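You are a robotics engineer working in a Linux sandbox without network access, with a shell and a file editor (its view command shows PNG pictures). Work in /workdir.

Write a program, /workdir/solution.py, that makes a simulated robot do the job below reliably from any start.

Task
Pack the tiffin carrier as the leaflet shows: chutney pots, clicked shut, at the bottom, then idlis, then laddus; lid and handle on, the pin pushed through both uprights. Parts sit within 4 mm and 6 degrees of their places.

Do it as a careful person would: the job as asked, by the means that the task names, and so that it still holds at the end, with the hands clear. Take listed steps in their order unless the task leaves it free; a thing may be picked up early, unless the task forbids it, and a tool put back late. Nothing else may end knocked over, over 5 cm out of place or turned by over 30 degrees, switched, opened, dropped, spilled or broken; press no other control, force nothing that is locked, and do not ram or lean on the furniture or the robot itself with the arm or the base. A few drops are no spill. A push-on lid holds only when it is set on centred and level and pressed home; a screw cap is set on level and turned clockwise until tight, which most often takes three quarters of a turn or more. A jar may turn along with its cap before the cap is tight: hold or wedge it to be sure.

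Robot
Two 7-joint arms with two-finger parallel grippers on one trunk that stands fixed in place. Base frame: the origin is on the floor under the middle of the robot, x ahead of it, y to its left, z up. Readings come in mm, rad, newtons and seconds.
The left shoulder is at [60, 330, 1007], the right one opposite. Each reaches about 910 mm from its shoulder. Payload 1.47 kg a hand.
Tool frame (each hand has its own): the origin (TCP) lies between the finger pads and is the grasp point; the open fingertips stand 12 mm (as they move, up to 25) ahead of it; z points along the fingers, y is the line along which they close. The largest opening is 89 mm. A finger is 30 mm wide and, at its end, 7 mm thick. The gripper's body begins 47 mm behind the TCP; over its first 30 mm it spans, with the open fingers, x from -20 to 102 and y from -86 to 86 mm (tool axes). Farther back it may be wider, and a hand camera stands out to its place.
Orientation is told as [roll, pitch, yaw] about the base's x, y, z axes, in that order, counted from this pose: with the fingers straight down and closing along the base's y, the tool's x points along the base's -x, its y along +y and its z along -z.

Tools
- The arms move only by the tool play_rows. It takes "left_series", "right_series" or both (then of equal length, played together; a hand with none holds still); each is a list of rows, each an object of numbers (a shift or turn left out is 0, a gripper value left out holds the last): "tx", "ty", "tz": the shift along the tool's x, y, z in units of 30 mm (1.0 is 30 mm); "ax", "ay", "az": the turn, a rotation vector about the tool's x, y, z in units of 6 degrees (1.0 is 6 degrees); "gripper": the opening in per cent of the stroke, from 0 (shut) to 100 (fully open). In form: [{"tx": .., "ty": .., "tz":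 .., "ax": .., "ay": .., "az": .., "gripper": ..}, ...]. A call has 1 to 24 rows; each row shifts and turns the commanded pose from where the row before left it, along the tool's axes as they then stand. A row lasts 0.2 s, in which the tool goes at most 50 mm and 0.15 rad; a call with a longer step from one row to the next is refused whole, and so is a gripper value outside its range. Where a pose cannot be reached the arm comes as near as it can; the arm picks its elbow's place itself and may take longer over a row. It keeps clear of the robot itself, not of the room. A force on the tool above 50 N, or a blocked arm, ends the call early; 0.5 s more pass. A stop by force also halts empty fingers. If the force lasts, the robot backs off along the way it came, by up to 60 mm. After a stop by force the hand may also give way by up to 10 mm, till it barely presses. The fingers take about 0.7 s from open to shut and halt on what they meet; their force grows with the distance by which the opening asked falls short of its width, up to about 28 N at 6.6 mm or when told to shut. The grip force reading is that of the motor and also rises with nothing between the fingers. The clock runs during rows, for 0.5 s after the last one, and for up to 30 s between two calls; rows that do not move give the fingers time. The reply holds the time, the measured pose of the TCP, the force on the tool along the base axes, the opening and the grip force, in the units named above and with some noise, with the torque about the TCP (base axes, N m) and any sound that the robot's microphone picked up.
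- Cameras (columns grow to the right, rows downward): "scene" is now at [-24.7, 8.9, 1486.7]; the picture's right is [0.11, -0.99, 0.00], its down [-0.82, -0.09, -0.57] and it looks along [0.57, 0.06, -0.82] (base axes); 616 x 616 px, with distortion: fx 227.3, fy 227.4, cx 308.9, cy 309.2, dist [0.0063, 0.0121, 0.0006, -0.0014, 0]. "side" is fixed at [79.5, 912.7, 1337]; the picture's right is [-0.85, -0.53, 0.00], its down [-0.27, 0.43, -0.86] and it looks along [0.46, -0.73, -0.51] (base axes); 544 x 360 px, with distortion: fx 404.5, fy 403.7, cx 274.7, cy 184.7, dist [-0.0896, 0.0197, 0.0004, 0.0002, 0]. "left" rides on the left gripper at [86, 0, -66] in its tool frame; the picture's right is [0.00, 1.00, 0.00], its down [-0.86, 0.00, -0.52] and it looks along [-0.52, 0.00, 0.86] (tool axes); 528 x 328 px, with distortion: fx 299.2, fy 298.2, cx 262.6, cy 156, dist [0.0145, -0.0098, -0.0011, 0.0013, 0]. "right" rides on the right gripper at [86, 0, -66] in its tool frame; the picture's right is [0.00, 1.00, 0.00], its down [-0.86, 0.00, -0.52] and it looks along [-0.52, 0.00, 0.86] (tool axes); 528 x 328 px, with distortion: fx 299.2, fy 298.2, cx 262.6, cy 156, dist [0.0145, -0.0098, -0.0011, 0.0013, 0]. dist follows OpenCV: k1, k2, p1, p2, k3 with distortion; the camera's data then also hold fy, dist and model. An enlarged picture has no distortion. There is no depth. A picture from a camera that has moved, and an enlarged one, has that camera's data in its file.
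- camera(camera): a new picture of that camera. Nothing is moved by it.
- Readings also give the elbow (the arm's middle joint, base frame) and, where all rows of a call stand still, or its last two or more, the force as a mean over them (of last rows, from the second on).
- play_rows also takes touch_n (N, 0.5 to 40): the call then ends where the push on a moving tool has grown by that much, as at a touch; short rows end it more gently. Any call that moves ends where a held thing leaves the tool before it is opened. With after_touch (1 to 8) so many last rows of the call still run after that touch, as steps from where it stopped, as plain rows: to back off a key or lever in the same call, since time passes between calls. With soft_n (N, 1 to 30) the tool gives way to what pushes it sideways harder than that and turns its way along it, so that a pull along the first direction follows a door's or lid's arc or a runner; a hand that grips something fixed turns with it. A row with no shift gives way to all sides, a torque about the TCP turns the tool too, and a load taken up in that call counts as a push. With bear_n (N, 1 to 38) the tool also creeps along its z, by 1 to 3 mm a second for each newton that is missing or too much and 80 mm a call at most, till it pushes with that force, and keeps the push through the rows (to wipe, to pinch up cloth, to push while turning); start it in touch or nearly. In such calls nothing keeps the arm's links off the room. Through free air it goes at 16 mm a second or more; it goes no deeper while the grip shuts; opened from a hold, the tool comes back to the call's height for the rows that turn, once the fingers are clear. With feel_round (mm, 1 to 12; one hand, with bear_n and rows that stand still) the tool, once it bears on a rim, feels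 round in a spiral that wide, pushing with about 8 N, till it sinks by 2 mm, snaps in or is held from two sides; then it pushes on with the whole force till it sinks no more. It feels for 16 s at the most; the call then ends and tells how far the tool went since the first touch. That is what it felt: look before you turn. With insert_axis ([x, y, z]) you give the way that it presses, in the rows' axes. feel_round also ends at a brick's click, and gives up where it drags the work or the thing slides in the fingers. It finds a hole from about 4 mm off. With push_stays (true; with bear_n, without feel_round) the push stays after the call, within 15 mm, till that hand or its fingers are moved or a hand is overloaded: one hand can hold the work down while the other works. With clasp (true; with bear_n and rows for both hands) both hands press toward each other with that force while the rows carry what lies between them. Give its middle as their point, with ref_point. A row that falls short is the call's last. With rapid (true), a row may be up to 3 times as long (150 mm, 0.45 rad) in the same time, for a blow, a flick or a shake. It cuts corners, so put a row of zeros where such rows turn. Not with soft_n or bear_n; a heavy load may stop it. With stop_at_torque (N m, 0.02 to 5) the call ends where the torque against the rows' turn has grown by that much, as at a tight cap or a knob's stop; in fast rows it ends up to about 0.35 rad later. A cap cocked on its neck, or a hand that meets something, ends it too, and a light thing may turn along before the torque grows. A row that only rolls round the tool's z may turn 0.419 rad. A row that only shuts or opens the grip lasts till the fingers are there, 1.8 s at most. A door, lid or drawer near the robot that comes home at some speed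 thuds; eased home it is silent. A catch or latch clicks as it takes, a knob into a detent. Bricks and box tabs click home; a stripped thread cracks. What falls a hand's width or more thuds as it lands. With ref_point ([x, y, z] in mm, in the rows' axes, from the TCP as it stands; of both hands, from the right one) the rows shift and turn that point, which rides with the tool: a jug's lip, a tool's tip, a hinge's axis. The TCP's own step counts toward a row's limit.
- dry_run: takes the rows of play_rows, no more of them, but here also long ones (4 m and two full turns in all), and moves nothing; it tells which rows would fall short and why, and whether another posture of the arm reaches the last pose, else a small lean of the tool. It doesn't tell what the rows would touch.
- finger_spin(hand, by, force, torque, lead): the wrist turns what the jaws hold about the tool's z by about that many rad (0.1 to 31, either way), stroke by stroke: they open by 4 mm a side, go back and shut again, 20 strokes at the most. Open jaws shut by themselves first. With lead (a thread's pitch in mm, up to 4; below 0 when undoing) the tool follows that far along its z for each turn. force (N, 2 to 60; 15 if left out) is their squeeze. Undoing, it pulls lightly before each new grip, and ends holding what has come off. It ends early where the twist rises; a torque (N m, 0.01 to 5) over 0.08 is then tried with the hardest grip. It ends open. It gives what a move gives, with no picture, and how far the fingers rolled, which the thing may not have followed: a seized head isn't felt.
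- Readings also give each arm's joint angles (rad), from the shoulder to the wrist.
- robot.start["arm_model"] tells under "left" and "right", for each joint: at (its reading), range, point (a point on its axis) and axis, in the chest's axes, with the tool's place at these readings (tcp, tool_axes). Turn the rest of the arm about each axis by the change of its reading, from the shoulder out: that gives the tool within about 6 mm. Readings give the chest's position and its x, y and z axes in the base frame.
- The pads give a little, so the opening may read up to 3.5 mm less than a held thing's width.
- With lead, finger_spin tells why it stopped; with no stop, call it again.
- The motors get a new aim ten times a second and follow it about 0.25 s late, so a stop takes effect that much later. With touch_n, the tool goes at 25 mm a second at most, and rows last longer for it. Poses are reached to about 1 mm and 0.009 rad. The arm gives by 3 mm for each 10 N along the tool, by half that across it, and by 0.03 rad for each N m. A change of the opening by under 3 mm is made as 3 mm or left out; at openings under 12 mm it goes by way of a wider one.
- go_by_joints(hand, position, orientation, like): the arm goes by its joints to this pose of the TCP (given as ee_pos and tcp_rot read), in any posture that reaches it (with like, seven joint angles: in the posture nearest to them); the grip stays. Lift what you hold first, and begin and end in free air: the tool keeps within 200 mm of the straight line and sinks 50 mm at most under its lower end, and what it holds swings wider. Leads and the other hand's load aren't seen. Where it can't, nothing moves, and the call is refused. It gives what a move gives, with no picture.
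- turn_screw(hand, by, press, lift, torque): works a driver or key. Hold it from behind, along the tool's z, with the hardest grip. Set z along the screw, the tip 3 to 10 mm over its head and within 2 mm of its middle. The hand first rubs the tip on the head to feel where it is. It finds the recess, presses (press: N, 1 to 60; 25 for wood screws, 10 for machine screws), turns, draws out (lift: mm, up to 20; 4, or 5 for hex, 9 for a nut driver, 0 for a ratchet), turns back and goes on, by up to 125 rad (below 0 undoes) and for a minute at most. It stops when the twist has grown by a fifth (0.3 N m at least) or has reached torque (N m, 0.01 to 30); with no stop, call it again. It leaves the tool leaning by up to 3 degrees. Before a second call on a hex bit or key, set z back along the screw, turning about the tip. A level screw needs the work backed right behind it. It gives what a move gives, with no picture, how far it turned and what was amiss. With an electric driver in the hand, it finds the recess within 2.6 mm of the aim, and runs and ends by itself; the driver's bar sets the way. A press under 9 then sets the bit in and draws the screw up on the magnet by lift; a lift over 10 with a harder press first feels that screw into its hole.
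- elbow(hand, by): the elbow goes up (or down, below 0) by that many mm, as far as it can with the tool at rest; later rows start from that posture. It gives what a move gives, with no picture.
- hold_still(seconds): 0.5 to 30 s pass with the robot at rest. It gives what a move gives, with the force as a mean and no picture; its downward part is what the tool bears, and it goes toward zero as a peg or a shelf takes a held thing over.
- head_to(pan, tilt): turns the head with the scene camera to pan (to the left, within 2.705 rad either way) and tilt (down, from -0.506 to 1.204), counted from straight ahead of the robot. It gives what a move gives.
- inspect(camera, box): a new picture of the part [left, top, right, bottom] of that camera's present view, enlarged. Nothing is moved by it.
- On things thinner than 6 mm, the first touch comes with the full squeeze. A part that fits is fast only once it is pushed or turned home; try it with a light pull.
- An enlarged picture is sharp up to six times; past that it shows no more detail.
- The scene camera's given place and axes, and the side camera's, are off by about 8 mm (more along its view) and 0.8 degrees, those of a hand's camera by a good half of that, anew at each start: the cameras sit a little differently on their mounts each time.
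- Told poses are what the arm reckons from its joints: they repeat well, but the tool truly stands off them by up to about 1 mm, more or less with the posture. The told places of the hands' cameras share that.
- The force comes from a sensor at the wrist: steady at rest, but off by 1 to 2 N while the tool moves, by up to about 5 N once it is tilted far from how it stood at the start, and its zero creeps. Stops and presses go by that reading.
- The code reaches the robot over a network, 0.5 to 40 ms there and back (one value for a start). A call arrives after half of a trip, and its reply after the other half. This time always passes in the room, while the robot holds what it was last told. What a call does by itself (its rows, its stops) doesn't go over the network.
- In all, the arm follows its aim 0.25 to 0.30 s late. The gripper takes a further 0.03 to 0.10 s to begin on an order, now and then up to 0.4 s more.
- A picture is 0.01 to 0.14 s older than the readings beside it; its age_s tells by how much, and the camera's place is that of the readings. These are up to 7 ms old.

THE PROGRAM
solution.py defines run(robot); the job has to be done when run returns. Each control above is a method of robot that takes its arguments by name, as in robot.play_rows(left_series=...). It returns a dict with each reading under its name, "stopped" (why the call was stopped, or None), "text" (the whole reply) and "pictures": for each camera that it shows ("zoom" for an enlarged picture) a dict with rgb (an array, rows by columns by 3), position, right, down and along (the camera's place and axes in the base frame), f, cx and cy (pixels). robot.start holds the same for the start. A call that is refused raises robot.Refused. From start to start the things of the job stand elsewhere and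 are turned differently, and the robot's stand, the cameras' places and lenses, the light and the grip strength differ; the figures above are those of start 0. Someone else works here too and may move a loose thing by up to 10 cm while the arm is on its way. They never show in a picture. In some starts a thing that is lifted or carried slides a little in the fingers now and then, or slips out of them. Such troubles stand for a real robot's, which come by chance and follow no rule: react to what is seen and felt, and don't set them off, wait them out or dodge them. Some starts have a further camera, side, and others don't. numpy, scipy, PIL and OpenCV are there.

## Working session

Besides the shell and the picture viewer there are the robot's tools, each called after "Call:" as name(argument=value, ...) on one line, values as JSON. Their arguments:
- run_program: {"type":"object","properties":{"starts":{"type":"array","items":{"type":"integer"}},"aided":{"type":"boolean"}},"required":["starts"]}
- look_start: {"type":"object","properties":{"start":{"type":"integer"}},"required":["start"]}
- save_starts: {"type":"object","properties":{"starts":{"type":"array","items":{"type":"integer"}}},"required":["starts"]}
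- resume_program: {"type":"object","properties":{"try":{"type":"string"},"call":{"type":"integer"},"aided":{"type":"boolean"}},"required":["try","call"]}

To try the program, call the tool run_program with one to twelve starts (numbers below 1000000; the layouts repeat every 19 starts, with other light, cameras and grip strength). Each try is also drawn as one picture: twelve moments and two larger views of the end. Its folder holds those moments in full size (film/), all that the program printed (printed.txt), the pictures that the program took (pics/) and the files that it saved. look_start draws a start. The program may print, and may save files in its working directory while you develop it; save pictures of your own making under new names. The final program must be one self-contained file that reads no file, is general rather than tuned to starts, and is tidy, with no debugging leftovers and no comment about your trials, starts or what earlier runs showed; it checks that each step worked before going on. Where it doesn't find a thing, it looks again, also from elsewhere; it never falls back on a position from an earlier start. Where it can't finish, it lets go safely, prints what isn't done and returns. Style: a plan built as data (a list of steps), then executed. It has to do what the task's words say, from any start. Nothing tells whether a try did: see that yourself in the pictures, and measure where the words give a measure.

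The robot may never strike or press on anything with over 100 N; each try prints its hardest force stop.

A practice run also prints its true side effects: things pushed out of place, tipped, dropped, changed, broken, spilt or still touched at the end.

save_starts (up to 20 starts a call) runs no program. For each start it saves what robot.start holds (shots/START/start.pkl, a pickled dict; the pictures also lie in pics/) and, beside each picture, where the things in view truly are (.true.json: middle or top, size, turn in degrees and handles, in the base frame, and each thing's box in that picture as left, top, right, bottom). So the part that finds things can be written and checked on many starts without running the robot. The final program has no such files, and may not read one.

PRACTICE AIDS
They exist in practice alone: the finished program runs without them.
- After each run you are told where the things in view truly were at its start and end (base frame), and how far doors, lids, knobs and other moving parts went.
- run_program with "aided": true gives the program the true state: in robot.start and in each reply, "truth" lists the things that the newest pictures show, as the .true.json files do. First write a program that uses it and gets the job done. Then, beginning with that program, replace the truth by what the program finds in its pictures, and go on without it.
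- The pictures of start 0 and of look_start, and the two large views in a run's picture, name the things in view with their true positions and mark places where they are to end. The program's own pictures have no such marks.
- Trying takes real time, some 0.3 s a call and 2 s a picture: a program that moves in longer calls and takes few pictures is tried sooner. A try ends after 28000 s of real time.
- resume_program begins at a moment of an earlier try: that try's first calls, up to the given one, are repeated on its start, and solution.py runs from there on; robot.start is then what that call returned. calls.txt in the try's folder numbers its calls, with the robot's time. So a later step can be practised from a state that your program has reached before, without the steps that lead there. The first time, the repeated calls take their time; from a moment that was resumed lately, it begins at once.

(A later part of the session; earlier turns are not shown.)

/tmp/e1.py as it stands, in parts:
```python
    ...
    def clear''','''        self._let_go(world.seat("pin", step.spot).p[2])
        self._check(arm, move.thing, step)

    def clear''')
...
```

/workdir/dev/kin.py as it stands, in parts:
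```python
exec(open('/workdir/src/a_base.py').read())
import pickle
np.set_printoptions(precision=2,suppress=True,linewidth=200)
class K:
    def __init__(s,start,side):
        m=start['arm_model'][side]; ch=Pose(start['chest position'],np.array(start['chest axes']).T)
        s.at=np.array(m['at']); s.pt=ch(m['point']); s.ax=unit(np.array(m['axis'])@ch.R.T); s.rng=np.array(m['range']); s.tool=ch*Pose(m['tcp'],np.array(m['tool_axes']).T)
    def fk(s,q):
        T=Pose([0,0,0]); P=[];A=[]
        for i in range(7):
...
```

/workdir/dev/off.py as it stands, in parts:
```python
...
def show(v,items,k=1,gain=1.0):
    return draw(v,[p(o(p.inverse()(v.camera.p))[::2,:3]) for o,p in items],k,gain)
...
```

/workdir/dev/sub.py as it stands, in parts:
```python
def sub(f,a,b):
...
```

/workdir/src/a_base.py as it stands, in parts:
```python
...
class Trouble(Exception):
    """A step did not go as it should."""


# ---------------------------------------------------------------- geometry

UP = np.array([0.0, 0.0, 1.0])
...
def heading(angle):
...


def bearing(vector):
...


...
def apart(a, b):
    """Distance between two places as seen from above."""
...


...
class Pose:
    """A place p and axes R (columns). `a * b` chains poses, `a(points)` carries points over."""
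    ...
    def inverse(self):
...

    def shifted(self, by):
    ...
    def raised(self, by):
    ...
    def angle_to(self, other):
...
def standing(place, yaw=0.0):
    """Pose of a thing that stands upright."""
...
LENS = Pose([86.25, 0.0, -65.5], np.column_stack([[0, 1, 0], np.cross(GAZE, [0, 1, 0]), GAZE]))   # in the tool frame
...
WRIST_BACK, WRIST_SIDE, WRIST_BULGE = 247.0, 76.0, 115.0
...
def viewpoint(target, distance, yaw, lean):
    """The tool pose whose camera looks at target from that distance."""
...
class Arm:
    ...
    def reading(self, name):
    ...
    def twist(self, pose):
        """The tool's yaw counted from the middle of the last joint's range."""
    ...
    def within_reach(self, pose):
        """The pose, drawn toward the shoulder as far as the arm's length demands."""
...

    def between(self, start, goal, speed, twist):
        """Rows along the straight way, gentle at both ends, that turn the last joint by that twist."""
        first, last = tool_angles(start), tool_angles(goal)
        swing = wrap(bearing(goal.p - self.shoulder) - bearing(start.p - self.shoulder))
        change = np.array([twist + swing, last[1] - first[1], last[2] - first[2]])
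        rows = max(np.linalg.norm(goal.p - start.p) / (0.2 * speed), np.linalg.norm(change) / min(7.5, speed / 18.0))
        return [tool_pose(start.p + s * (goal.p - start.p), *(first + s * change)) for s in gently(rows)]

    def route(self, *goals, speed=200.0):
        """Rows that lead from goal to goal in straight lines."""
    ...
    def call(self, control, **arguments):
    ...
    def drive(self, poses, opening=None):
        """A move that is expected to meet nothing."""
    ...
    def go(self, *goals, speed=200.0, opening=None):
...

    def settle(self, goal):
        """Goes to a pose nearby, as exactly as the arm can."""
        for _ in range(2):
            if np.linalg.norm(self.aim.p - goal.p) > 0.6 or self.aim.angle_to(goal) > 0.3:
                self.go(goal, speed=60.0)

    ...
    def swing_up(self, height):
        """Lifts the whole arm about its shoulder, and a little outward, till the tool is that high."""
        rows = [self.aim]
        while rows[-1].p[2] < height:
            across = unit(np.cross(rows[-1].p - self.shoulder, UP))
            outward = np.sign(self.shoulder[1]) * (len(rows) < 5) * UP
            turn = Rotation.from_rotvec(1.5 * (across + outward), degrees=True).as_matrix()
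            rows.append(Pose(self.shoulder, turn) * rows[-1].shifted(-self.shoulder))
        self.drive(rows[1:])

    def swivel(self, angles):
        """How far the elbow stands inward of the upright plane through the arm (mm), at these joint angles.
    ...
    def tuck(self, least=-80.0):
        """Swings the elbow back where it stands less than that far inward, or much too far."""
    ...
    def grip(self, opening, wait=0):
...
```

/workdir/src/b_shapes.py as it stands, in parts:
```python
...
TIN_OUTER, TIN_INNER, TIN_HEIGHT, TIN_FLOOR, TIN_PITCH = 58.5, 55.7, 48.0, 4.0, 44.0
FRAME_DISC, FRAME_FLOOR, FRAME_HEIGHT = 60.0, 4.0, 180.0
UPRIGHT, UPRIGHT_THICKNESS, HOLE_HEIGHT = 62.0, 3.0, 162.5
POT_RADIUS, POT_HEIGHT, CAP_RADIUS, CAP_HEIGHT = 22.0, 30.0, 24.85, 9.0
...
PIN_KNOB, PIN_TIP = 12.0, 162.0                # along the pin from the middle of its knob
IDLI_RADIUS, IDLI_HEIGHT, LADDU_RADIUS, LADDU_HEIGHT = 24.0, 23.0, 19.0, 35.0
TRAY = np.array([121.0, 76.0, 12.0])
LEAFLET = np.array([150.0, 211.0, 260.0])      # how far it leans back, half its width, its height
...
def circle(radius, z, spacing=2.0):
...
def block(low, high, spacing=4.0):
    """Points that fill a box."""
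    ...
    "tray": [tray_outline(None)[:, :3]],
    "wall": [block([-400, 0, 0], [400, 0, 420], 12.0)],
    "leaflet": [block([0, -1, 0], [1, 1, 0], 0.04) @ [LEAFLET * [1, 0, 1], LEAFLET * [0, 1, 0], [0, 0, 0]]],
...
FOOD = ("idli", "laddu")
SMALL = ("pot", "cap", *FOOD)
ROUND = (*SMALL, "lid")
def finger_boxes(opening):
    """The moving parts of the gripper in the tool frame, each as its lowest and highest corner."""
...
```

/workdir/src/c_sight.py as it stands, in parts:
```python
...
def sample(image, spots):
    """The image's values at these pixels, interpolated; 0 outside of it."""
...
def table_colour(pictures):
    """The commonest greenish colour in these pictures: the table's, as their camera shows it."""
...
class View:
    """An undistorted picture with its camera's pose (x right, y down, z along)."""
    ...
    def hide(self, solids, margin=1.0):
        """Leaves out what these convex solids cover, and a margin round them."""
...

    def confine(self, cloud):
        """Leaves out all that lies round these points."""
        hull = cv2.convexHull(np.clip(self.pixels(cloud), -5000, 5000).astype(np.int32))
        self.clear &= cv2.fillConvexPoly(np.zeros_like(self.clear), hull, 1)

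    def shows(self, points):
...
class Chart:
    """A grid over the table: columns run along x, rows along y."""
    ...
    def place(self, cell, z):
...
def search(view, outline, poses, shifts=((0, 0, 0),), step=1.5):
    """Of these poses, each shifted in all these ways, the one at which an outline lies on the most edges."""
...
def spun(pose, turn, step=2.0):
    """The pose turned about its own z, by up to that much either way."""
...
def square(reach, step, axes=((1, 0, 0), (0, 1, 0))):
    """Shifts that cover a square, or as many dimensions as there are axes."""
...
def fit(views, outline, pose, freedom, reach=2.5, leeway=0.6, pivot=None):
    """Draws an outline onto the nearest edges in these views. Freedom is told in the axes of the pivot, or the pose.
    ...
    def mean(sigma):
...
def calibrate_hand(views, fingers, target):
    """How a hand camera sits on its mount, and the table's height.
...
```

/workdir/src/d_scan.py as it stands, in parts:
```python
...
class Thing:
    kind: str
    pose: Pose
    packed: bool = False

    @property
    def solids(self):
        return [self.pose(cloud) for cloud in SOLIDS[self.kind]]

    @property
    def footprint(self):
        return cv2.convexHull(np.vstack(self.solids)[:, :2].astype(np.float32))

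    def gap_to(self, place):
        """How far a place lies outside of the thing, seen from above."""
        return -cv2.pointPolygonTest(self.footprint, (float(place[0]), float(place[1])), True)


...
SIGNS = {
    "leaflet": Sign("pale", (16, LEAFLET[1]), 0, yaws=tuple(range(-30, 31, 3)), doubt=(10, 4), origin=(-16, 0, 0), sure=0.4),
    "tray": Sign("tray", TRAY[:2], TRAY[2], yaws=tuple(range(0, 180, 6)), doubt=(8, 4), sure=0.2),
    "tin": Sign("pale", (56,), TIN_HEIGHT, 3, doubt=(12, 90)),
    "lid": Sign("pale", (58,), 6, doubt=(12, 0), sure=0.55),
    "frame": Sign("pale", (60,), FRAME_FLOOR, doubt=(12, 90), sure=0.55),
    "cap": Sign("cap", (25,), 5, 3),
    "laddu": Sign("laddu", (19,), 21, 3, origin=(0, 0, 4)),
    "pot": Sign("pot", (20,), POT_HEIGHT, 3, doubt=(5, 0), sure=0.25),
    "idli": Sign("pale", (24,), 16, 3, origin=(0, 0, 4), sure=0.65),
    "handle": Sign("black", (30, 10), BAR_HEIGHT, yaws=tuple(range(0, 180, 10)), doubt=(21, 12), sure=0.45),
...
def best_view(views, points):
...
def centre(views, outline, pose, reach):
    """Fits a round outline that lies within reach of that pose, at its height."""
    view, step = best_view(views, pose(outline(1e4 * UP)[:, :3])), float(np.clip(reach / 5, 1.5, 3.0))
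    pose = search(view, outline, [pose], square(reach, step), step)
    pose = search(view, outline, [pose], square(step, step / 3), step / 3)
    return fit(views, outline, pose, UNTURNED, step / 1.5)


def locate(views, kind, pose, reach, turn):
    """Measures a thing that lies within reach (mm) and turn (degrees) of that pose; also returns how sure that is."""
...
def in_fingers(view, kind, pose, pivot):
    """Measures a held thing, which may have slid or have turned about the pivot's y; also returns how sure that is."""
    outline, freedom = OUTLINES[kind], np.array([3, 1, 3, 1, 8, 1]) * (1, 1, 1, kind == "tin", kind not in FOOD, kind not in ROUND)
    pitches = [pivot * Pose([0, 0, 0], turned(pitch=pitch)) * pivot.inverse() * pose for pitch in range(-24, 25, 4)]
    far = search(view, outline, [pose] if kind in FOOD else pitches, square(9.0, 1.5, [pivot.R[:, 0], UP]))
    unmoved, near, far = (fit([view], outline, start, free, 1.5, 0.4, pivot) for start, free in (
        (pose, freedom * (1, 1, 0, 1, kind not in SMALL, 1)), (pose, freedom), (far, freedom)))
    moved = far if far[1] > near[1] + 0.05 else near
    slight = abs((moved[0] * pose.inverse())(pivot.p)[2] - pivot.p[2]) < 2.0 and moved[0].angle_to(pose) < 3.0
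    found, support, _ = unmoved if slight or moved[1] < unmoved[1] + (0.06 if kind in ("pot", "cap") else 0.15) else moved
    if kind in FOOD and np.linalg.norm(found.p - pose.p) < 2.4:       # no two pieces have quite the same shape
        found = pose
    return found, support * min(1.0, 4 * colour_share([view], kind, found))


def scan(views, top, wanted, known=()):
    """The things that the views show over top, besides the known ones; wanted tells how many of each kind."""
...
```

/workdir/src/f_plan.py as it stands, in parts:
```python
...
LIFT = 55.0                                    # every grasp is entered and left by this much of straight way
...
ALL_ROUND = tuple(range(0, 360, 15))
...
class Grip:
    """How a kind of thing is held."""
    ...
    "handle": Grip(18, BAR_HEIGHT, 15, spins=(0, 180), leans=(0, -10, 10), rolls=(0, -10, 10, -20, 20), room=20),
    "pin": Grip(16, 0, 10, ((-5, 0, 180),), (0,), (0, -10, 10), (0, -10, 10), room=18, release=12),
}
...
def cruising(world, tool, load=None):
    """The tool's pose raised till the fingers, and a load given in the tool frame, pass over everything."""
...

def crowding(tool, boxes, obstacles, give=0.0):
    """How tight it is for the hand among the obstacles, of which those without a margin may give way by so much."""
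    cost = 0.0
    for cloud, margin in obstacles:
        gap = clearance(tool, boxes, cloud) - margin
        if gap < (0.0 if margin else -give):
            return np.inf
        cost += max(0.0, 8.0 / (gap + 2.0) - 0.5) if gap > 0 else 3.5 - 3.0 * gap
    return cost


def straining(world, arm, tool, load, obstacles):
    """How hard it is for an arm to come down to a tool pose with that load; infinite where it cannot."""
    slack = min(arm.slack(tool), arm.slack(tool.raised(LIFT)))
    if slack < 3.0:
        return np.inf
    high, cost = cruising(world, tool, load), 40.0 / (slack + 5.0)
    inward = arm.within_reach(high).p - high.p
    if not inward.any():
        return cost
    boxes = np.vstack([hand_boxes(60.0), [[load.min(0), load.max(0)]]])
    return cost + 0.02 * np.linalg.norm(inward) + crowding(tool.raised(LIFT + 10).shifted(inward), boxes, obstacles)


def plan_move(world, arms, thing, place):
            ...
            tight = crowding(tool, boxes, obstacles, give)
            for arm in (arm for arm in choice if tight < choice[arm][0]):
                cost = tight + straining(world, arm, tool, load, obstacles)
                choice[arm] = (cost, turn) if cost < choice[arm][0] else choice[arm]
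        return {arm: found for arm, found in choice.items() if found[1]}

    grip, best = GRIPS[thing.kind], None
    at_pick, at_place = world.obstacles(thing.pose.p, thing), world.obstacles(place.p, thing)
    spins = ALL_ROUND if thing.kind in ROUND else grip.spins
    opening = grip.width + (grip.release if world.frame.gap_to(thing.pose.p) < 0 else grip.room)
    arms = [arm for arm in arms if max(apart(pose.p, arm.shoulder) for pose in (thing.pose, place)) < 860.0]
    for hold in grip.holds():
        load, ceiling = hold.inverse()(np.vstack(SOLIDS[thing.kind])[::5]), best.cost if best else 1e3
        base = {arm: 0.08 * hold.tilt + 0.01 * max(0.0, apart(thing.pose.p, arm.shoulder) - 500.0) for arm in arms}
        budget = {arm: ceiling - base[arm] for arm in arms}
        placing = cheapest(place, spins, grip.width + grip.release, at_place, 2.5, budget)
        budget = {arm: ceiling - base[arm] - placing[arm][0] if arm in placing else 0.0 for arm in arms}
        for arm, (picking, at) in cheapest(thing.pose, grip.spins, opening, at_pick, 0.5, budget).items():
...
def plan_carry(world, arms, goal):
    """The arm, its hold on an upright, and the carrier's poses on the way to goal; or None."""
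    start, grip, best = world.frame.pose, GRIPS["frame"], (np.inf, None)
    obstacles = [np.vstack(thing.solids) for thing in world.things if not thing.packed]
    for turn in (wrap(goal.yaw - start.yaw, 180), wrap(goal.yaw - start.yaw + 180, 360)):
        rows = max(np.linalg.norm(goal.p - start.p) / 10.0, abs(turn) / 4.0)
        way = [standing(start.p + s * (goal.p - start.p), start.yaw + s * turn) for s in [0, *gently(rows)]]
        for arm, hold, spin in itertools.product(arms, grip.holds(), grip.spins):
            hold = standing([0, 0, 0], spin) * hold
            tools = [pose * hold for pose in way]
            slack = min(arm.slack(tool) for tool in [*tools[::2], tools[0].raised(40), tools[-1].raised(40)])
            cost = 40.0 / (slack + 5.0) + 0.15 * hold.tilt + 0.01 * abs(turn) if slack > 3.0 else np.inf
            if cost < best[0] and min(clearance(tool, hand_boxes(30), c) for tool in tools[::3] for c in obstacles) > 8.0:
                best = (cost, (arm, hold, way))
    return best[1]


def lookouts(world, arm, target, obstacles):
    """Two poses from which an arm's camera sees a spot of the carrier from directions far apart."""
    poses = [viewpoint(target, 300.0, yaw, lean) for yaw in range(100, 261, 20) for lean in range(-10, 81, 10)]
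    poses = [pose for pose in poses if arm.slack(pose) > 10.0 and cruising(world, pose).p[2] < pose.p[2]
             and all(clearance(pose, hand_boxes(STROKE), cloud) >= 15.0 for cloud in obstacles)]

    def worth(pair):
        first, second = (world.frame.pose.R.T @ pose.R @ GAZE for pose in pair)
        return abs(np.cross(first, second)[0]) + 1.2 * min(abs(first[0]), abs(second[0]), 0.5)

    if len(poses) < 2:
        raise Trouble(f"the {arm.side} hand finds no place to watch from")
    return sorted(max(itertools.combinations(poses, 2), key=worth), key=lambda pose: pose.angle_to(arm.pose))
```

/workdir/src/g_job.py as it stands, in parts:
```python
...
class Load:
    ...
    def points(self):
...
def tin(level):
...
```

```bash
cd /workdir; diff /tmp/src_old/a_base.py src/a_base.py; grep -h " elbo " runs/03[4-7]*/log.txt | head -20 | cut -c1-220; ls runs | tail -20; cat dev/k2.py | head -30
```

```text
6a7,8
> import collections
> import copy
114c116
< WRIST_BACK, WRIST_SIDE = 247.0, 76.0
---
> WRIST_BACK, WRIST_SIDE, WRIST_BULGE = 247.0, 76.0, 115.0
145a148
>         self.joints = list(zip(model["at"], chest(model["point"]), unit(np.array(model["axis"]) @ chest.R.T)))
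304,311c307,335
<     def tuck(self):
<         """Brings the elbow back up where it has swung out."""
<         for _ in range(3):
<             across = np.cross(UP, unit((self.pose([0, 0, -WRIST_BACK]) - self.shoulder) * [1, 1, 0]))
<             if abs(across @ (self.reading("elbow") - self.shoulder)) < 70.0:
<                 return
<             self.call("elbow", hand=self.side, by=100.0)
<             self.aim = self.pose
---
>     def swivel(self, angles):
>         """How far the elbow stands inward of the upright plane through the arm (mm), at these joint angles.
> 
>         Also returns the change of the angles that moves it inward by 1 mm and leaves the tool at rest.
>         """
>         link, lines = Pose([0, 0, 0]), []
>         for angle, (at, point, axis) in zip(angles, self.joints):
>             lines.append((link(point), link.R @ axis))
>             turn = Rotation.from_rotvec(axis * (angle - at)).as_matrix()
>             link = link * Pose(point - turn @ point, turn)
>         points, axes = np.moveaxis(lines, 1, 0)
>         inward = np.sign(self.shoulder[1]) * unit(np.cross(points[4] - self.shoulder, UP))
>         idle = np.linalg.svd(np.vstack([np.cross(points, axes).T / 500.0, axes.T]))[2][-1]
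>         rate = idle[:3] @ np.cross(axes[:3], points[3] - points[:3]) @ inward
>         return (points[3] - self.shoulder) @ inward, idle / rate
> 
>     def tuck(self, least=-80.0):
>         """Swings the elbow back where it stands less than that far inward, or much too far."""
>         angles = self.reading("joint angles")
>         inward, change = self.swivel(angles)
>         if least < inward < 110.0:
>             return
>         for _ in range(12):
>             step = (max(least, -30.0) + 30.0 - inward) * change
>             angles = angles + step / max(1.0, np.abs(step).max() / 0.05)
>             inward, change = self.swivel(angles)
>         self.call("go_by_joints", hand=self.side, position=self.reading("ee_pos").tolist(),
>                   orientation=self.reading("tcp_rot").tolist(), like=angles.tolist())
>         self.aim = self.pose
167 elbo l 0 {'hand': 'left', 'by': 100.0} t 278.5 [606.   38.3 957.8] [-179.6   -0.2    0.3] F [ 0.1 -0.1  0. ] w 49.1 27.6 ['left hand out of reach, approached as far as the arm can: row 1']
326 elbo r 0 {'hand': 'right', 'by': 100.0} t 537.6 [516.5 122.9 961.3] [-64.5  11.8  -0.3] F [-0.1 -0.1  0.2] w 42.9 4.8 ['right hand out of reach, approached as far as the arm can: row 1']
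597 elbo l 0 {'hand': 'left', 'by': 100.0} t 976.2 [ 379.2  340.3 1199.7] [-120.     0.1    0. ] F [ 0.2 -0.1 -0.3] w 88.9 0.2 ['left hand out of reach, approached as far as the arm can: row 1']
2 elbo r 0 {'hand': 'right', 'by': 100.0} t 5.3 [ 379.5 -340.3 1199.9] [-119.8    0.2    0. ] F [0.  0.1 0.1] w 88.8 0.1 ['right hand out of reach, approached as far as the arm can: row 1']
3 elbo r 0 {'hand': 'right', 'by': 100.0} t 6.4 [ 379.5 -340.1 1199.9] [-119.9    0.2    0. ] F [ 0.2 -0.1 -0.1] w 88.8 0.1 ['right hand out of reach, approached as far as the arm can: row 1']
38 elbo r 0 {'hand': 'right', 'by': 100.0} t 53.9 [ 380.2 -339.7 1200.1] [119.9   0.    0.2] F [-0.3 -0.5  0. ] w 59.9 0.1 ['right hand out of reach, approached as far as the arm can: row 1']
270 elbo r 0 {'hand': 'right', 'by': 100.0} t 468.3 [ 381.1 -338.8 1201. ] [120.1   0.3   0.2] F [0.2 0.  0. ] w 48.9 0.0 ['right hand out of reach, approached as far as the arm can: row 1']
445 elbo l 0 {'hand': 'left', 'by': 100.0} t 784.6 [ 381.5  340.6 1200.3] [-120.    -0.1   -0.2] F [ 0.   0.1 -0.2] w 88.8 0.1 ['left hand out of reach, approached as far as the arm can: row 1']
467 elbo l 0 {'hand': 'left', 'by': 100.0} t 832.1 [ 381.5  341.2 1199.1] [-120.4   -0.3    0.1] F [ 0.2  0.  -0.1] w 88.8 0.1 ['left hand out of reach, approached as far as the arm can: row 1']
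468 elbo l 0 {'hand': 'left', 'by': 100.0} t 833.2 [ 381.6  341.3 1198.9] [-120.4   -0.3    0.1] F [ 0.1  0.1 -0.3] w 88.8 0.1 ['left hand out of reach, approached as far as the arm can: row 1']
504 elbo l 0 {'hand': 'left', 'by': 100.0} t 903.5 [ 381.8  339.9 1200.6] [-120.4    0.    -0.2] F [-0.3  0.  -0.1] w 88.8 0.1 ['left hand out of reach, approached as far as the arm can: row 1']
524 elbo r 0 {'hand': 'right', 'by': 100.0} t 951.3 [ 380.  -339.8 1200.1] [-119.8   -0.1   -0.1] F [-0.3  0.4 -0.1] w 88.8 0.0 ['right hand out of reach, approached as far as the arm can: row 1']
3 elbo l 0 {'hand': 'left', 'by': 100.0} t 9.6 [ 380.2  340.3 1199.3] [119.8   0.1  -0.1] F [-0.1 -0.2  0.1] w 88.9 0.0 ['left hand out of reach, approached as far as the arm can: row 1']
437 elbo r 0 {'hand': 'right', 'by': 100.0} t 756.5 [ 380.  -338.5 1200.5] [119.2  -0.1   0.3] F [0.  0.2 0.3] w 38.1 0.1 ['right hand out of reach, approached as far as the arm can: row 1']
438 elbo r 0 {'hand': 'right', 'by': 100.0} t 757.6 [ 379.8 -338.5 1200.9] [119.2  -0.1   0.2] F [-0.2  0.1  0.4] w 38.1 0.0 ['right hand out of reach, approached as far as the arm can: row 1']
446 elbo r 0 {'hand': 'right', 'by': 100.0} t 772.5 [ 380.7 -340.6 1201.4] [119.9   0.1   0.2] F [0.3 0.1 0.3] w 38.1 0.1 ['right hand out of reach, approached as far as the arm can: row 1']
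454 elbo r 0 {'hand': 'right', 'by': 100.0} t 787.6 [ 380.4 -339.8 1199.9] [119.9   0.    0. ] F [-0.1  0.3  0.5] w 38.1 0.1 ['right hand out of reach, approached as far as the arm can: row 1']
455 elbo r 0 {'hand': 'right', 'by': 100.0} t 788.6 [ 380.5 -339.9 1199.6] [119.9   0.    0.1] F [-0.4  0.2  0.7] w 38.1 0.1 ['right hand out of reach, approached as far as the arm can: row 1']
463 elbo r 0 {'hand': 'right', 'by': 100.0} t 803.8 [ 378.8 -338.3 1200.8] [119.3   0.3   0.1] F [0.  0.1 0.5] w 38.1 0.1 ['right hand out of reach, approached as far as the arm can: row 1']
3 elbo l 0 {'hand': 'left', 'by': 100.0} t 9.8 [ 380.6  339.5 1200.6] [-119.9   -0.2    0. ] F [-0.2 -0.3 -0.1] w 88.7 0.1 ['left hand out of reach, approached as far as the arm can: row 1']
029_start19
029_start30
030_start19
030_start30
031_start19
031_start30
032_start30
033_start19
033_start30
034_start19
035_start38
035_start39
035_start40
035_start41
035_start42
035_start43
035_start44
035_start45
036_start40
037_start40
exec(open('/workdir/dev/kin.py').read())
import sys
d=pickle.load(open(f'/workdir/runs/{sys.argv[1]}/kin.pkl','rb')); side=sys.argv[2]; k=K(d['start'],side); o=[c for c in d['calls'] if c['h']==side and int(sys.argv[3])<=c['n']<=int(sys.argv[4])]
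for a,b in zip(o[:1]+o,o):
    a['q'],b['q']=np.array(a['q']),np.array(b['q']); t,P,J=k.fk(b['q']); _,_,Jm=k.fk((a['q']+b['q'])/2); n=np.linalg.svd(Jm/np.array([500,500,500,1,1,1])[:,None])[2][-1]; n*=np.sign(n[0]); dq=b['q']-a['q']
    S=P[1]; out=unit((P[4]-S)*[1,1,0]); acr=np.cross(UP,out)
    print(b['n'],b['name'][:4],np.degrees(b['q']).round(0).astype(int),t.p.round().astype(int),tool_angles(t).round().astype(int),'E',np.round(b['elbow']).astype(int),'W',P[4].round().astype(int),'acr %.0f'%(acr@(b['elbow']-S)),'null %.1f'%np.degrees(n@dq),(b['stopped'] or '')[:20])
```

```bash
cd /workdir; python3 dev/k2.py 037_start40 right 1 30 | cut -c1-170; cat dev/kin.py
```

```text
5 play [-20 -20  22 101   8  99 -36] [ 414 -275 1169] [-143   -1   -1] E [  17 -293 1299] W [ 346 -278 1418] acr 44 null 0.0 
6 play [-20 -10  33  98   9  93   3] [ 455 -193 1130] [-171   -3   -3] E [  65 -301 1303] W [ 398 -221 1380] acr 26 null 0.7 
7 play [-16   3  40  94   6  84  43] [ 498 -110 1091] [161  -5  -5] E [ 124 -313 1297] W [ 442 -170 1336] acr -9 null 0.3 
8 play [-5 16 40 89 -3 73 82] [ 540  -27 1053] [133  -7  -7] E [ 182 -306 1277] W [ 474 -111 1288] acr -36 null 0.7 
9 play [  9  29  35  79 -13  65 120] [ 581   55 1013] [104  -9  -9] E [ 232 -271 1243] W [ 498  -42 1238] acr -45 null -2.3 
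10 play [ 20  37  28  69 -18  64 139] [605 100 992] [ 89 -10 -10] E [ 253 -234 1212] W [ 511    5 1213] acr -38 null 0.8 
12 play [  2  31  37  81 -12  61 107] [617  10 987] [111 -10 -10] E [ 247 -293 1235] W [ 532  -88 1210] acr -52 null -1.7 
13 play [-14  31  41  83  -7  68  67] [ 631 -103  978] [139 -10 -10] E [ 247 -341 1238] W [ 564 -194 1211] acr -59 null 2.1 
14 play [-23  37  44  75 -11  81  32] [ 644 -214  971] [166 -10 -10] E [ 264 -379 1218] W [ 604 -290 1215] acr -64 null -1.0 
15 play [-24  37  44  74 -12  82  29] [ 646 -224  972] [169 -10 -10] E [ 264 -381 1217] W [ 605 -297 1216] acr -63 null 0.2 stopped in row 2 (ri
exec(open('/workdir/src/a_base.py').read())
import pickle
np.set_printoptions(precision=2,suppress=True,linewidth=200)
class K:
    def __init__(s,start,side):
        m=start['arm_model'][side]; ch=Pose(start['chest position'],np.array(start['chest axes']).T)
        s.at=np.array(m['at']); s.pt=ch(m['point']); s.ax=unit(np.array(m['axis'])@ch.R.T); s.rng=np.array(m['range']); s.tool=ch*Pose(m['tcp'],np.array(m['tool_axes']).T)
    def fk(s,q):
        T=Pose([0,0,0]); P=[];A=[]
        for i in range(7):
            P.append(T(s.pt[i])); A.append(T.R@s.ax[i]); R=Rotation.from_rotvec(s.ax[i]*(q[i]-s.at[i])).as_matrix(); T=T*Pose(s.pt[i]-R@s.pt[i],R)
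        tool=T*s.tool; P=np.array(P);A=np.array(A); J=np.vstack([np.cross(A,tool.p-P).T,A.T]); return tool,P,J
```

```bash
cd /workdir; rm -rf /tmp/src_old2; cp -r src /tmp/src_old2; cat > /tmp/ed1.py <<'E'
exec(open('/workdir/dev/sub.py').read())
A='a_base.py'
sub(A,'''import collections
import copy
''','''import collections
import contextlib
import copy
''')
sub(A,'''    """A step did not go as it should."""
''','''    """A step did not go as it should."""


FAULTS = (Trouble, ValueError, IndexError, cv2.error)       # the others arise where a picture shows too little
''')
sub(A,'''    def between(self, start''','''    def swung(self, pose, axis, angle):
        """The pose, turned about an axis through the shoulder."""
        turn = Rotation.from_rotvec(angle * axis, degrees=True).as_matrix()
        return Pose(self.shoulder, turn) * pose.shifted(-self.shoulder)

    def between(self, start''')
sub(A,'''    def settle(self, goal):''','''    def roam(self, *goals, opening=None):
        """Goes from goal to goal, by a way that is drawn toward the shoulder where the arm is too short for it."""
        stops = [goal for before, goal in zip([self.aim, *goals], goals)
                 if np.linalg.norm(goal.p - before.p) > 1.0 or goal.angle_to(before) > 1.0]
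        if stops or opening is not None:
            self.drive([self.within_reach(row) for row in self.route(*stops)[:-1]] + [goals[-1]], opening)

    def settle(self, goal):''')
sub(A,'''            turn = Rotation.from_rotvec(1.5 * (across + outward), degrees=True).as_matrix()
            rows.append(Pose(self.shoulder, turn) * rows[-1].shifted(-self.shoulder))
''','''            rows.append(self.swung(rows[-1], across + outward, 1.5))
''')
sub(A,'''        angles = self.reading("joint angles")
        inward, change = self.swivel(angles)
        if least < inward < 110.0:
            return
        for _ in range(12):
            step = (max(least, -30.0) + 30.0 - inward) * change
            angles = angles + step / max(1.0, np.abs(step).max() / 0.05)
            inward, change = self.swivel(angles)
        self.call("go_by_joints", hand=self.side, position=self.reading("ee_pos").tolist(),
                  orientation=self.reading("tcp_rot").tolist(), like=angles.tolist())
        self.aim = self.pose
''','''        if least < self.swivel(self.reading("joint angles"))[0] < 110.0:
            return
        self.go(self.within_reach(self.aim.raised(25.0)))
        angles = self.reading("joint angles")
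        for _ in range(16):
            inward, change = self.swivel(angles)
            step = (max(least, -30.0) + 30.0 - inward) * change
            angles = angles + step / max(1.0, np.abs(step).max() / 0.05)
        with contextlib.suppress(Trouble):
            self.call("go_by_joints", hand=self.side, position=self.reading("ee_pos").tolist(),
                      orientation=self.reading("tcp_rot").tolist(), like=angles.tolist())
        self.aim = self.pose
''')
B='b_shapes.py'
sub(B,'IDLI_RADIUS, IDLI_HEIGHT, LADDU_RADIUS, LADDU_HEIGHT = 24.0, 23.0, 19.0, 35.0','LADDU_RADIUS, LADDU_HEIGHT = 19.0, 35.0')
sub(B,'TRAY = np.array([121.0, 76.0, 12.0])','TRAY, TRAY_FLOOR, WALL_HEIGHT = np.array([121.0, 76.0, 12.0]), 4.0, 420.0')
sub(B,'[400, 0, 420]','[400, 0, WALL_HEIGHT]')
C='c_sight.py'
sub(C,'''    def confine(self, cloud):''','''    def without(self, solids, margin=1.0):
        """A copy of the view in which these solids are left out."""
        twin = copy.copy(self)
        twin.clear = self.clear.copy()
        twin.hide(solids, margin)
        return twin

    def confine(self, cloud):''')
D='d_scan.py'
sub(D,'''    packed: bool = False
''','''    packed: bool = False                       # it is part of the carrier
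    shut: bool = False                         # a pot whose cap has clicked
''')
sub(D,'21, 3, origin=(0, 0, 4))','21, 3, origin=(0, 0, TRAY_FLOOR))')
sub(D,'16, 3, origin=(0, 0, 4), sure','16, 3, origin=(0, 0, TRAY_FLOOR), sure')
sub(D,'''    pose = search(view, outline, [pose], square(reach, step), step)
    pose = search(view, outline, [pose], square(step''','''    shifts = square(reach, step)
    pose = search(view, outline, [pose], shifts[np.linalg.norm(shifts, axis=1) < reach + 4.0], step)
    pose = search(view, outline, [pose], square(step''')
sub(D,'''(1, 1, 1, kind == "tin", kind not in FOOD, kind not in ROUND)''','''(1, 1, 1, kind == "tin", 1, kind not in ROUND)''')
sub(D,'''[pose] if kind in FOOD else pitches,''','pitches,')
sub(D,'''(0.06 if kind in ("pot", "cap") else 0.15) else moved
    if kind in FOOD and np.linalg.norm(found.p - pose.p) < 2.4:       # no two pieces have quite the same shape
        found = pose
''','''(0.06 if kind in SMALL else 0.15) else moved
''')
E
python3 /tmp/ed1.py
cat > src/e_world.py <<'E'
# ---------------------------------------------------------------- the cameras and what they have seen

TABLE_HEIGHT = 740.0                           # a first guess; the calibration measures it
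HEAD_TURN = {"pan": 0.1, "tilt": 0.95}
TABLE_STRIPS = [block([230, y0, TABLE_HEIGHT], [930, y1, TABLE_HEIGHT], 400) for y0, y1 in ((-660, -160), (-220, 300), (240, 760))]
CALIBRATION_LOOKS = ((380, 60, 0), (370, 60, 20), (370, 180, 20), (390, 180, 0), (370, 300, 20), (380, 300, 0))
MARGINS = {"frame": 2.0, "leaflet": 8.0, "wall": 8.0}            # that the hand keeps from these things
INWARD = {"pot": 2.0, "cap": 3.0, "idli": 3.0}                   # off the tin's wall, while passing its rim


class Eyes:
    """Takes enlarged pictures, and knows how each camera sits and how it shows the table."""

    def __init__(self, robot):
        self.robot, self.lenses = robot, dict(robot.start["pictures"])
        self.mounting, self.tint, self.head = {}, {}, None

    def take(self, camera, box=None, **corrections):
        rows, columns = self.lenses[camera]["rgb"].shape[:2]
        box = [0, 0, columns, rows] if box is None else [int(round(side)) for side in box]
        picture = self.robot.inspect(camera=camera, box=box)["pictures"]["zoom"]
        return View({**picture, **corrections}, self.mounting.get(camera), self.tint.get(camera))

    def box_round(self, camera, where, points):
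        """The part of a camera's view that just holds the points, with the camera at that pose."""
        lens = self.lenses[camera]
        size = np.array(lens["rgb"].shape[1::-1], float)
        local = (where * self.mounting.get(camera, Pose([0, 0, 0]))).inverse()(points)
        spots = np.array([lens["cx"], lens["cy"]]) + lens["f"] * local[:, :2] / np.maximum(local[:, 2:], 1.0)
        low, high = np.clip(spots.min(0), 0, size), np.clip(spots.max(0), 0, size)
        half = size * np.clip(((high - low) / size).max(), 1 / 6, 1.0) / 2
        middle = np.clip((low + high) / 2, half, size - half)
        return [*(middle - half), *(middle + half)]

    def by_head(self, points):
        """The head camera's picture of the points."""
        if self.head is None:
            self.robot.head_to(**HEAD_TURN)
            self.head = self.take("scene").told
        return self.take("scene", self.box_round("scene", self.head, points))

    def by_hand(self, arm, points=None, box=None):
        """A hand camera's picture of the points, or of a box of its view, with the fingers left out."""
        part = box if points is None else self.box_round(arm.side, arm.pose * LENS, points)
        view = self.take(arm.side, part, position=arm.pose(LENS.p))
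        view.tool, view.opening = view.told * LENS.inverse(), arm.width
        if box is None:
            view.hide([view.tool(block(*corners, 100)) for corners in finger_boxes(arm.width)], 0.5)
        return view

    def learn_tint(self, camera, views):
        self.tint[camera] = table_colour([view.rgb for view in views])
        for view in views:
            view.table = self.tint[camera]

    def calibrate(self, arm, target):
        """Calibrates an arm's camera over a spot of the table. Returns the views and the table's height."""
        views, fingers = [], None
        for distance, yaw, lean in CALIBRATION_LOOKS[::1 if arm.twist(arm.pose) < 0 else -1]:
            arm.go(viewpoint(target, distance, yaw, lean), opening=60.0)
            views.append(self.by_hand(arm, box=[44, 0, 484, 273]))
            fingers = fingers or self.by_hand(arm, box=[114, 140, 414, 328])
            arm.tuck()
        self.learn_tint(arm.side, views)
        self.mounting[arm.side], height = calibrate_hand(views, fingers, target)
        return views, height


def surround(clouds, margin):
    """The points of these clouds, spread out by a margin."""
    return np.vstack([cloud + margin * heading(angle) for cloud in clouds for angle in range(0, 360, 60)])


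def solids_of(things):
    return [solid for thing in things for solid in thing.solids]


class World:
    """The table and the things on it."""

    def __init__(self, top):
        self.top, self.things = top, []
        self.wall = Thing("wall", standing([600, top[:, 1].min() + 5.0, self.z]))

    @property
    def z(self):
        return self.top[0, 2]

    def loose(self, kind):
        return [thing for thing in self.things if thing.kind == kind and not thing.packed]

    def packed(self, *kinds):
        return [thing for thing in self.things if thing.packed and (not kinds or thing.kind in kinds)]

    @property
    def frame(self):
        return self.packed("frame")[0]

    @property
    def tier(self):
        """The uppermost of the frame, the tins in it and the lid."""
        return max(self.packed("frame", "tin", "lid"), key=lambda thing: thing.pose.p[2])

    @property
    def contents(self):
        """What is to be seen in the uppermost tin."""
        covered = [self.pot_at(cap.pose) for cap in self.packed("cap")]
        return [thing for thing in self.packed(*SMALL) if thing.pose.p[2] > self.tier.pose.p[2] and thing not in covered]

    @property
    def missing(self):
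        """How many of each kind are not accounted for."""
        return {kind: sign.count - sum(thing.kind == kind for thing in self.things) for kind, sign in SIGNS.items()}

    @property
    def skyline(self):
        return self.z + (FRAME_HEIGHT + 34.0 if self.packed("handle") else FRAME_HEIGHT)

    def from_wall(self, place):
        return place[1] - self.wall.pose.p[1]

    def obstacles(self, place, but=None):
        """The things round a place, the nearest first: the points of each, and the margin to keep from them."""
        found = []
        for thing in [*self.things, self.wall]:
            cloud = np.vstack(thing.solids)
            cloud = cloud[np.linalg.norm((cloud - place)[:, :2], axis=1) < 100.0 + 1.2 * (cloud[:, 2] - place[2])]
            if len(cloud) and thing is not but:
                found.append((cloud, MARGINS.get(thing.kind, 0.0)))
        return sorted(found, key=lambda entry: np.linalg.norm(entry[0] - place - 40.0 * UP, axis=1).min())

    def room_chart(self, but):
        """A chart of how far each spot of the table lies from its edge and from all things but these."""
        chart = Chart(self.top.min(0) - 10, self.top.max(0) + 10, 2.0)
        free = cv2.fillConvexPoly(np.zeros(chart.shape, np.uint8), np.int32((self.top[:, :2] - chart.low) / 2.0), 1)
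        for thing in self.things:
            if thing not in but:
                cv2.fillConvexPoly(free, np.int32(np.round((thing.footprint - chart.low) / 2.0)), 0)
        room = 2.0 * cv2.distanceTransform(free, cv2.DIST_L2, 5)
        return lambda places: sample(room, (np.asarray(places)[..., :2] - chart.low) / 2.0)

    # ---- places in the carrier

    def seat(self, step):
        """Where a step's thing belongs. A tin has some play in the frame, and what lies in it shares that."""
        share = 0.5 if step.kind in FOOD else 1.0 if step.kind in SMALL else 0.0
        play = (self.tier.pose.p - self.frame.pose.p) * [1, 1, 0]
        return self.frame.pose.shifted(share * play) * step.spot

    def inward(self, kind, place):
        return INWARD.get(kind, 0.0) * heading(bearing(self.tier.pose.p - place.p))

    def pot_at(self, place):
        return min(self.packed("pot"), key=lambda pot: apart(pot.pose.p, place.p))

    def room_for_cap(self, pot):
        """The spot near a pot's middle at which a cap best clears its neighbours and the tin's wall."""
        def away(thing):
            return np.linalg.norm((spots - thing.pose.p)[:, :2], axis=1)

        spots = pot.pose.p + square(3.0, 0.15)
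        gaps = [away(other) - 2 * CAP_RADIUS for other in self.packed("pot") if other is not pot]
        gaps = np.array([TIN_INNER - CAP_RADIUS - away(self.tier), *gaps])
        return spots[np.argmin(0.3 * away(pot) ** 2 + np.sum(np.minimum(gaps - 1.0, 0) ** 2, 0)), :2]

    # ---- measuring

    def note(self, thing, pose):
        """Notes where a thing is; a shut pot goes with its cap."""
        if thing.kind == "cap" and thing.packed and (pot := self.pot_at(thing.pose)).shut:
            pot.pose = standing([*pose.p[:2], pot.pose.p[2]])
        thing.pose = pose

    def find(self, view, thing, reach=8.0, turn=6.0):
        """Measures a thing near where it was, or, with no reach, anywhere in its tin. Returns whether it was seen."""
        pose = thing.pose if reach else Pose([*self.tier.pose.p[:2], thing.pose.p[2]], thing.pose.R)
        if thing.packed and thing.kind in SMALL:
            limit = apart(pose.p, view.camera.p) + 10.0 if reach else np.inf
            view = view.without(solids_of(other for other in self.contents if other is not thing
                                          and other.pose.p[2] > pose.p[2] - 2 and apart(other.pose.p, view.camera.p) < limit), 0.5)
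            view.confine(self.tier.pose(circle(TIN_INNER - 1.0, TIN_HEIGHT)))
        pose, sureness = locate([view], thing.kind, pose, reach or 36.0, turn)
        seen = sureness > max(0.3, 0.6 * SIGNS[thing.kind].sure)
        if seen:
            self.note(thing, pose)
        return seen

    def move_carrier(self, thing, pose):
        """Notes that a packed thing is now at that pose, and all others with it."""
        change = standing(pose.p, pose.yaw) * standing(thing.pose.p, thing.pose.yaw).inverse()
        for other in self.packed():
            other.pose = change * other.pose

    def measure_carrier(self, views, reach=6.0, turn=4.0):
        """Measures the carrier by its uppermost tier and its uprights. Returns whether it was there."""
        tier, frame = self.tier, self.frame
        views = [view.without(solids_of(self.packed("handle", "pin")), 0.5) for view in views]
        outline = {"frame": disc_outline, "tin": rim_outline, "lid": lid_outline}[tier.kind]
        pose, support, share = centre(views, outline, tier.pose, reach)
        if support < (0.3 if reach < 20.0 else 0.4) or share * len(views) < 0.15:
            return False
        self.move_carrier(tier, pose)
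        above = FRAME_FLOOR if tier is frame else pose.p[2] - self.z + (TIN_HEIGHT if tier.kind == "tin" else 6.0)
        outline, pose = functools.partial(upright_outline, above=above), frame.pose
        tops = [pose(block([x, -7, 174], [x, 7, FRAME_HEIGHT])) for x in (-UPRIGHT, UPRIGHT)]
        shows_turn = tier is frame or all(best_view(views, top).shows(top).mean() > 0.4 for top in tops)
        if shows_turn:
            pose = search(best_view(views, np.vstack(tops)), outline, spun(pose, turn, 1.0))
        play = 0.01 if tier is frame else 1.0
        pose, support, share = fit(views, outline, pose, (play, play, 0, 0, 0, 3.0 if shows_turn else 0.01), reach=2.0)
        if support > 0.3 and share * len(views) > 0.25:
            self.move_carrier(frame, Pose(frame.pose.p, pose.R))
            frame.pose = pose
        return True

    def take_in(self, views):
        """Adds the missing things that the views show."""
        for view in views:
            view.hide(solids_of(self.packed() + self.loose("leaflet")), 2.0)
        for thing in scan(views, self.top, self.missing, self.things):
            thing.packed = thing.kind == "frame"
            self.things.append(thing)
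        for tray, kind in itertools.product(self.loose("tray"), FOOD):
            for food in self.loose(kind):
                food.pose = Pose([*food.pose.p[:2], self.z + TRAY_FLOOR * (tray.gap_to(food.pose.p) < 0)], tray.pose.R)
E
cat > /tmp/ed2.py <<'E'
exec(open('/workdir/dev/sub.py').read())
F='f_plan.py'
sub(F,'''    "pin": Grip(16, 0, 10, ((-5, 0, 180),), (0,), (0, -10, 10), (0, -10, 10), room=18, release=12),''',
'''    "pin": Grip(16, 0, 13, ((-5, 0, 180),), (0,), (0, -10, 10, -20, 20), (0, -10, 10, -20, 20), ground=-6.5, room=18, release=12),''')
sub(F,'''def crowding(tool''','''def off_wall(world, arm, tool):
    """The tool's pose, swung about the shoulder till the arm has room to turn without its elbow meeting the wall."""
    swings = [tool] + [arm.swung(tool, UP, angle) for angle in range(3, 46, 3)]
    return next((pose for pose in swings if world.from_wall(pose.p) > 380.0 or pose.p[2] > world.z + WALL_HEIGHT), swings[-1])


def reaches(world, arm, tool):
    """How easily an arm reaches a pose with its wrist clear of the wall: below 0 it does not."""
    return min(arm.slack(tool), 2 * (world.from_wall(tool([0, 0, -WRIST_BACK])) - WRIST_BULGE - 10.0))


def crowding(tool''')
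sub(F,'''    slack = min(arm.slack(tool), arm.slack(tool.raised(LIFT)))
    if slack < 3.0:''','''    slack = min(reaches(world, arm, tool), arm.slack(tool.raised(LIFT)))
    if slack < 3.0:''')
sub(F,'''    spins = ALL_ROUND if''','''    if thing.kind in INWARD and world.frame.gap_to(place.p) < 0:
        at_place += [(cloud - world.inward(thing.kind, place), 1.0) for cloud, margin in at_place if margin]
    spins = ALL_ROUND if''')
sub(F,'''(grip.release if world.frame.gap_to(thing.pose.p) < 0 else grip.room)''','''(grip.release if thing.packed else grip.room)''')
sub(F,'''slack = min(arm.slack(tool) for tool in [*tools[::2]''','''slack = min(reaches(world, arm, tool) for tool in [*tools[::2]''')
s=open('/workdir/src/'+F).read(); i=s.index('def lookouts')
s=s[:i]+'''def vantages(world, arms, target, distance, yaws=range(0, 360, 20), leans=(20,)):
    """Arms and tool poses from which a hand camera sees a target; first those that are near and easy to reach."""
    found = []
    for arm, yaw, lean in itertools.product(arms, yaws, leans):
        pose = viewpoint(target, distance, yaw, lean)
        slack = reaches(world, arm, pose)
        if slack > 8.0 and cruising(world, pose).p[2] < pose.p[2]:
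            way = 0.3 * np.linalg.norm(pose.p - arm.aim.p) + 0.5 * abs(arm.twist(pose) - arm.twist(arm.aim))
            found.append((way + 1000.0 / slack, arm, pose))
    return [entry[1:] for entry in sorted(found, key=lambda entry: entry[0])]
'''
open('/workdir/src/'+F,'w').write(s)
E
python3 /tmp/ed2.py; cat dev/plan_test.py; ls dev
```

```text
exec(open('/workdir/dev/off.py').read())
import re
W=pickle.load(open('/workdir/dev/worlds.pkl','rb')); W={k%19:v for k,v in W.items()}
for f in sorted(glob.glob('/workdir/runs/*/state01.pkl')): W.setdefault(int(re.search(r'start(\d+)',f)[1])%19,pickle.load(open(f,'rb')))
class R: start=pickle.load(open('/workdir/shots/0/start.pkl','rb'))
want=[int(a) for a in sys.argv[1:] if a.isdigit()]
for n in sorted(W):
    if want and n not in want: continue
    d=W[n]; job=Job(R()); w=job.world=World(d['top']); w.things=[Thing(a,Pose(p,Rm),b) for a,p,Rm,b in d['things']]
    out=[]; t0=time.time(); slow=0
    def pick(move): job.load=Load(move.arm,move.thing,move.grasp.inverse()); out.append('FETCH'+move.arm.side[0])
    def setdown(goal): job.load.thing.pose=goal; job.load=None
    job._pick=pick; job._set_down=setdown
    for step in PLAN[1:-1]:
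        t1=time.time()
        try:
            if step.action is Job.stand_carrier:
                goal=carrier_spot(w,job.arms); dist=apart(goal.p,w.frame.pose.p); turn=wrap(goal.yaw-w.frame.pose.yaw,180)
                if dist>1 or abs(turn)>8:
                    plan=plan_carry(w,job.arms,goal)
                    if plan is None: out.append(f'NOCARRY({dist:.0f},{turn:.0f})')
                    else: w.move_carrier(w.frame,plan[2][-1]); out.append(f'[{plan[0].side[0]} {dist:.0f}mm {turn:.0f} -> {goal.p[0]:.0f},{goal.p[1]:.0f}]')
                job._face_frame()
            else:
                m=job._choose(step); m.thing.pose=w.seat(step.kind,step.spot)*m.spin; m.thing.packed=True
                out.append(f'{step.kind[:3]}:{m.arm.side[0]}{m.grasp.tilt:.0f}/{m.cost:.0f}')
                if step.kind=='pin':
                    drawn=Pose([-(PIN_TIP-step.spot.p[0]+UPRIGHT+12),0,0]); tool=w.seat('pin',step.spot)*drawn*m.grasp
                    hand=np.vstack([tool(block(*c,8.)) for c in hand_boxes(16)]); wa=job.arms[m.arm is job.arms[0]]
                    L=lookouts(w,wa,w.frame.pose([30,0,HOLE_HEIGHT]),[hand,*w.clouds(but=m.thing).values()]); out.append(f'slack{m.arm.slack(tool):.0f} '+str([tool_angles(l)[:2].round().tolist() for l in L]))
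        except Trouble as e: out.append('!!'+str(e))
        slow=max(slow,time.time()-t1)
    print(n,f'{time.time()-t0:.0f}s/{slow:.0f}',' '.join(out),flush=True)
base.py
build.sh
cal1.py
dbg.py
e1.py
e2.py
e3.py
e4.py
harness.py
held_test.py
heldvw.py
k2.py
kin.py
lg.sh
mkworlds.py
mont.py
off.py
old_pictures.py
plan_test.py
refine.py
sub.py
sum.py
vw.py
worlds.pkl
x10.py
x11.py
x12.py
x5.py
x6.py
x7.py
x8.py
x9.py
xlib.py
```

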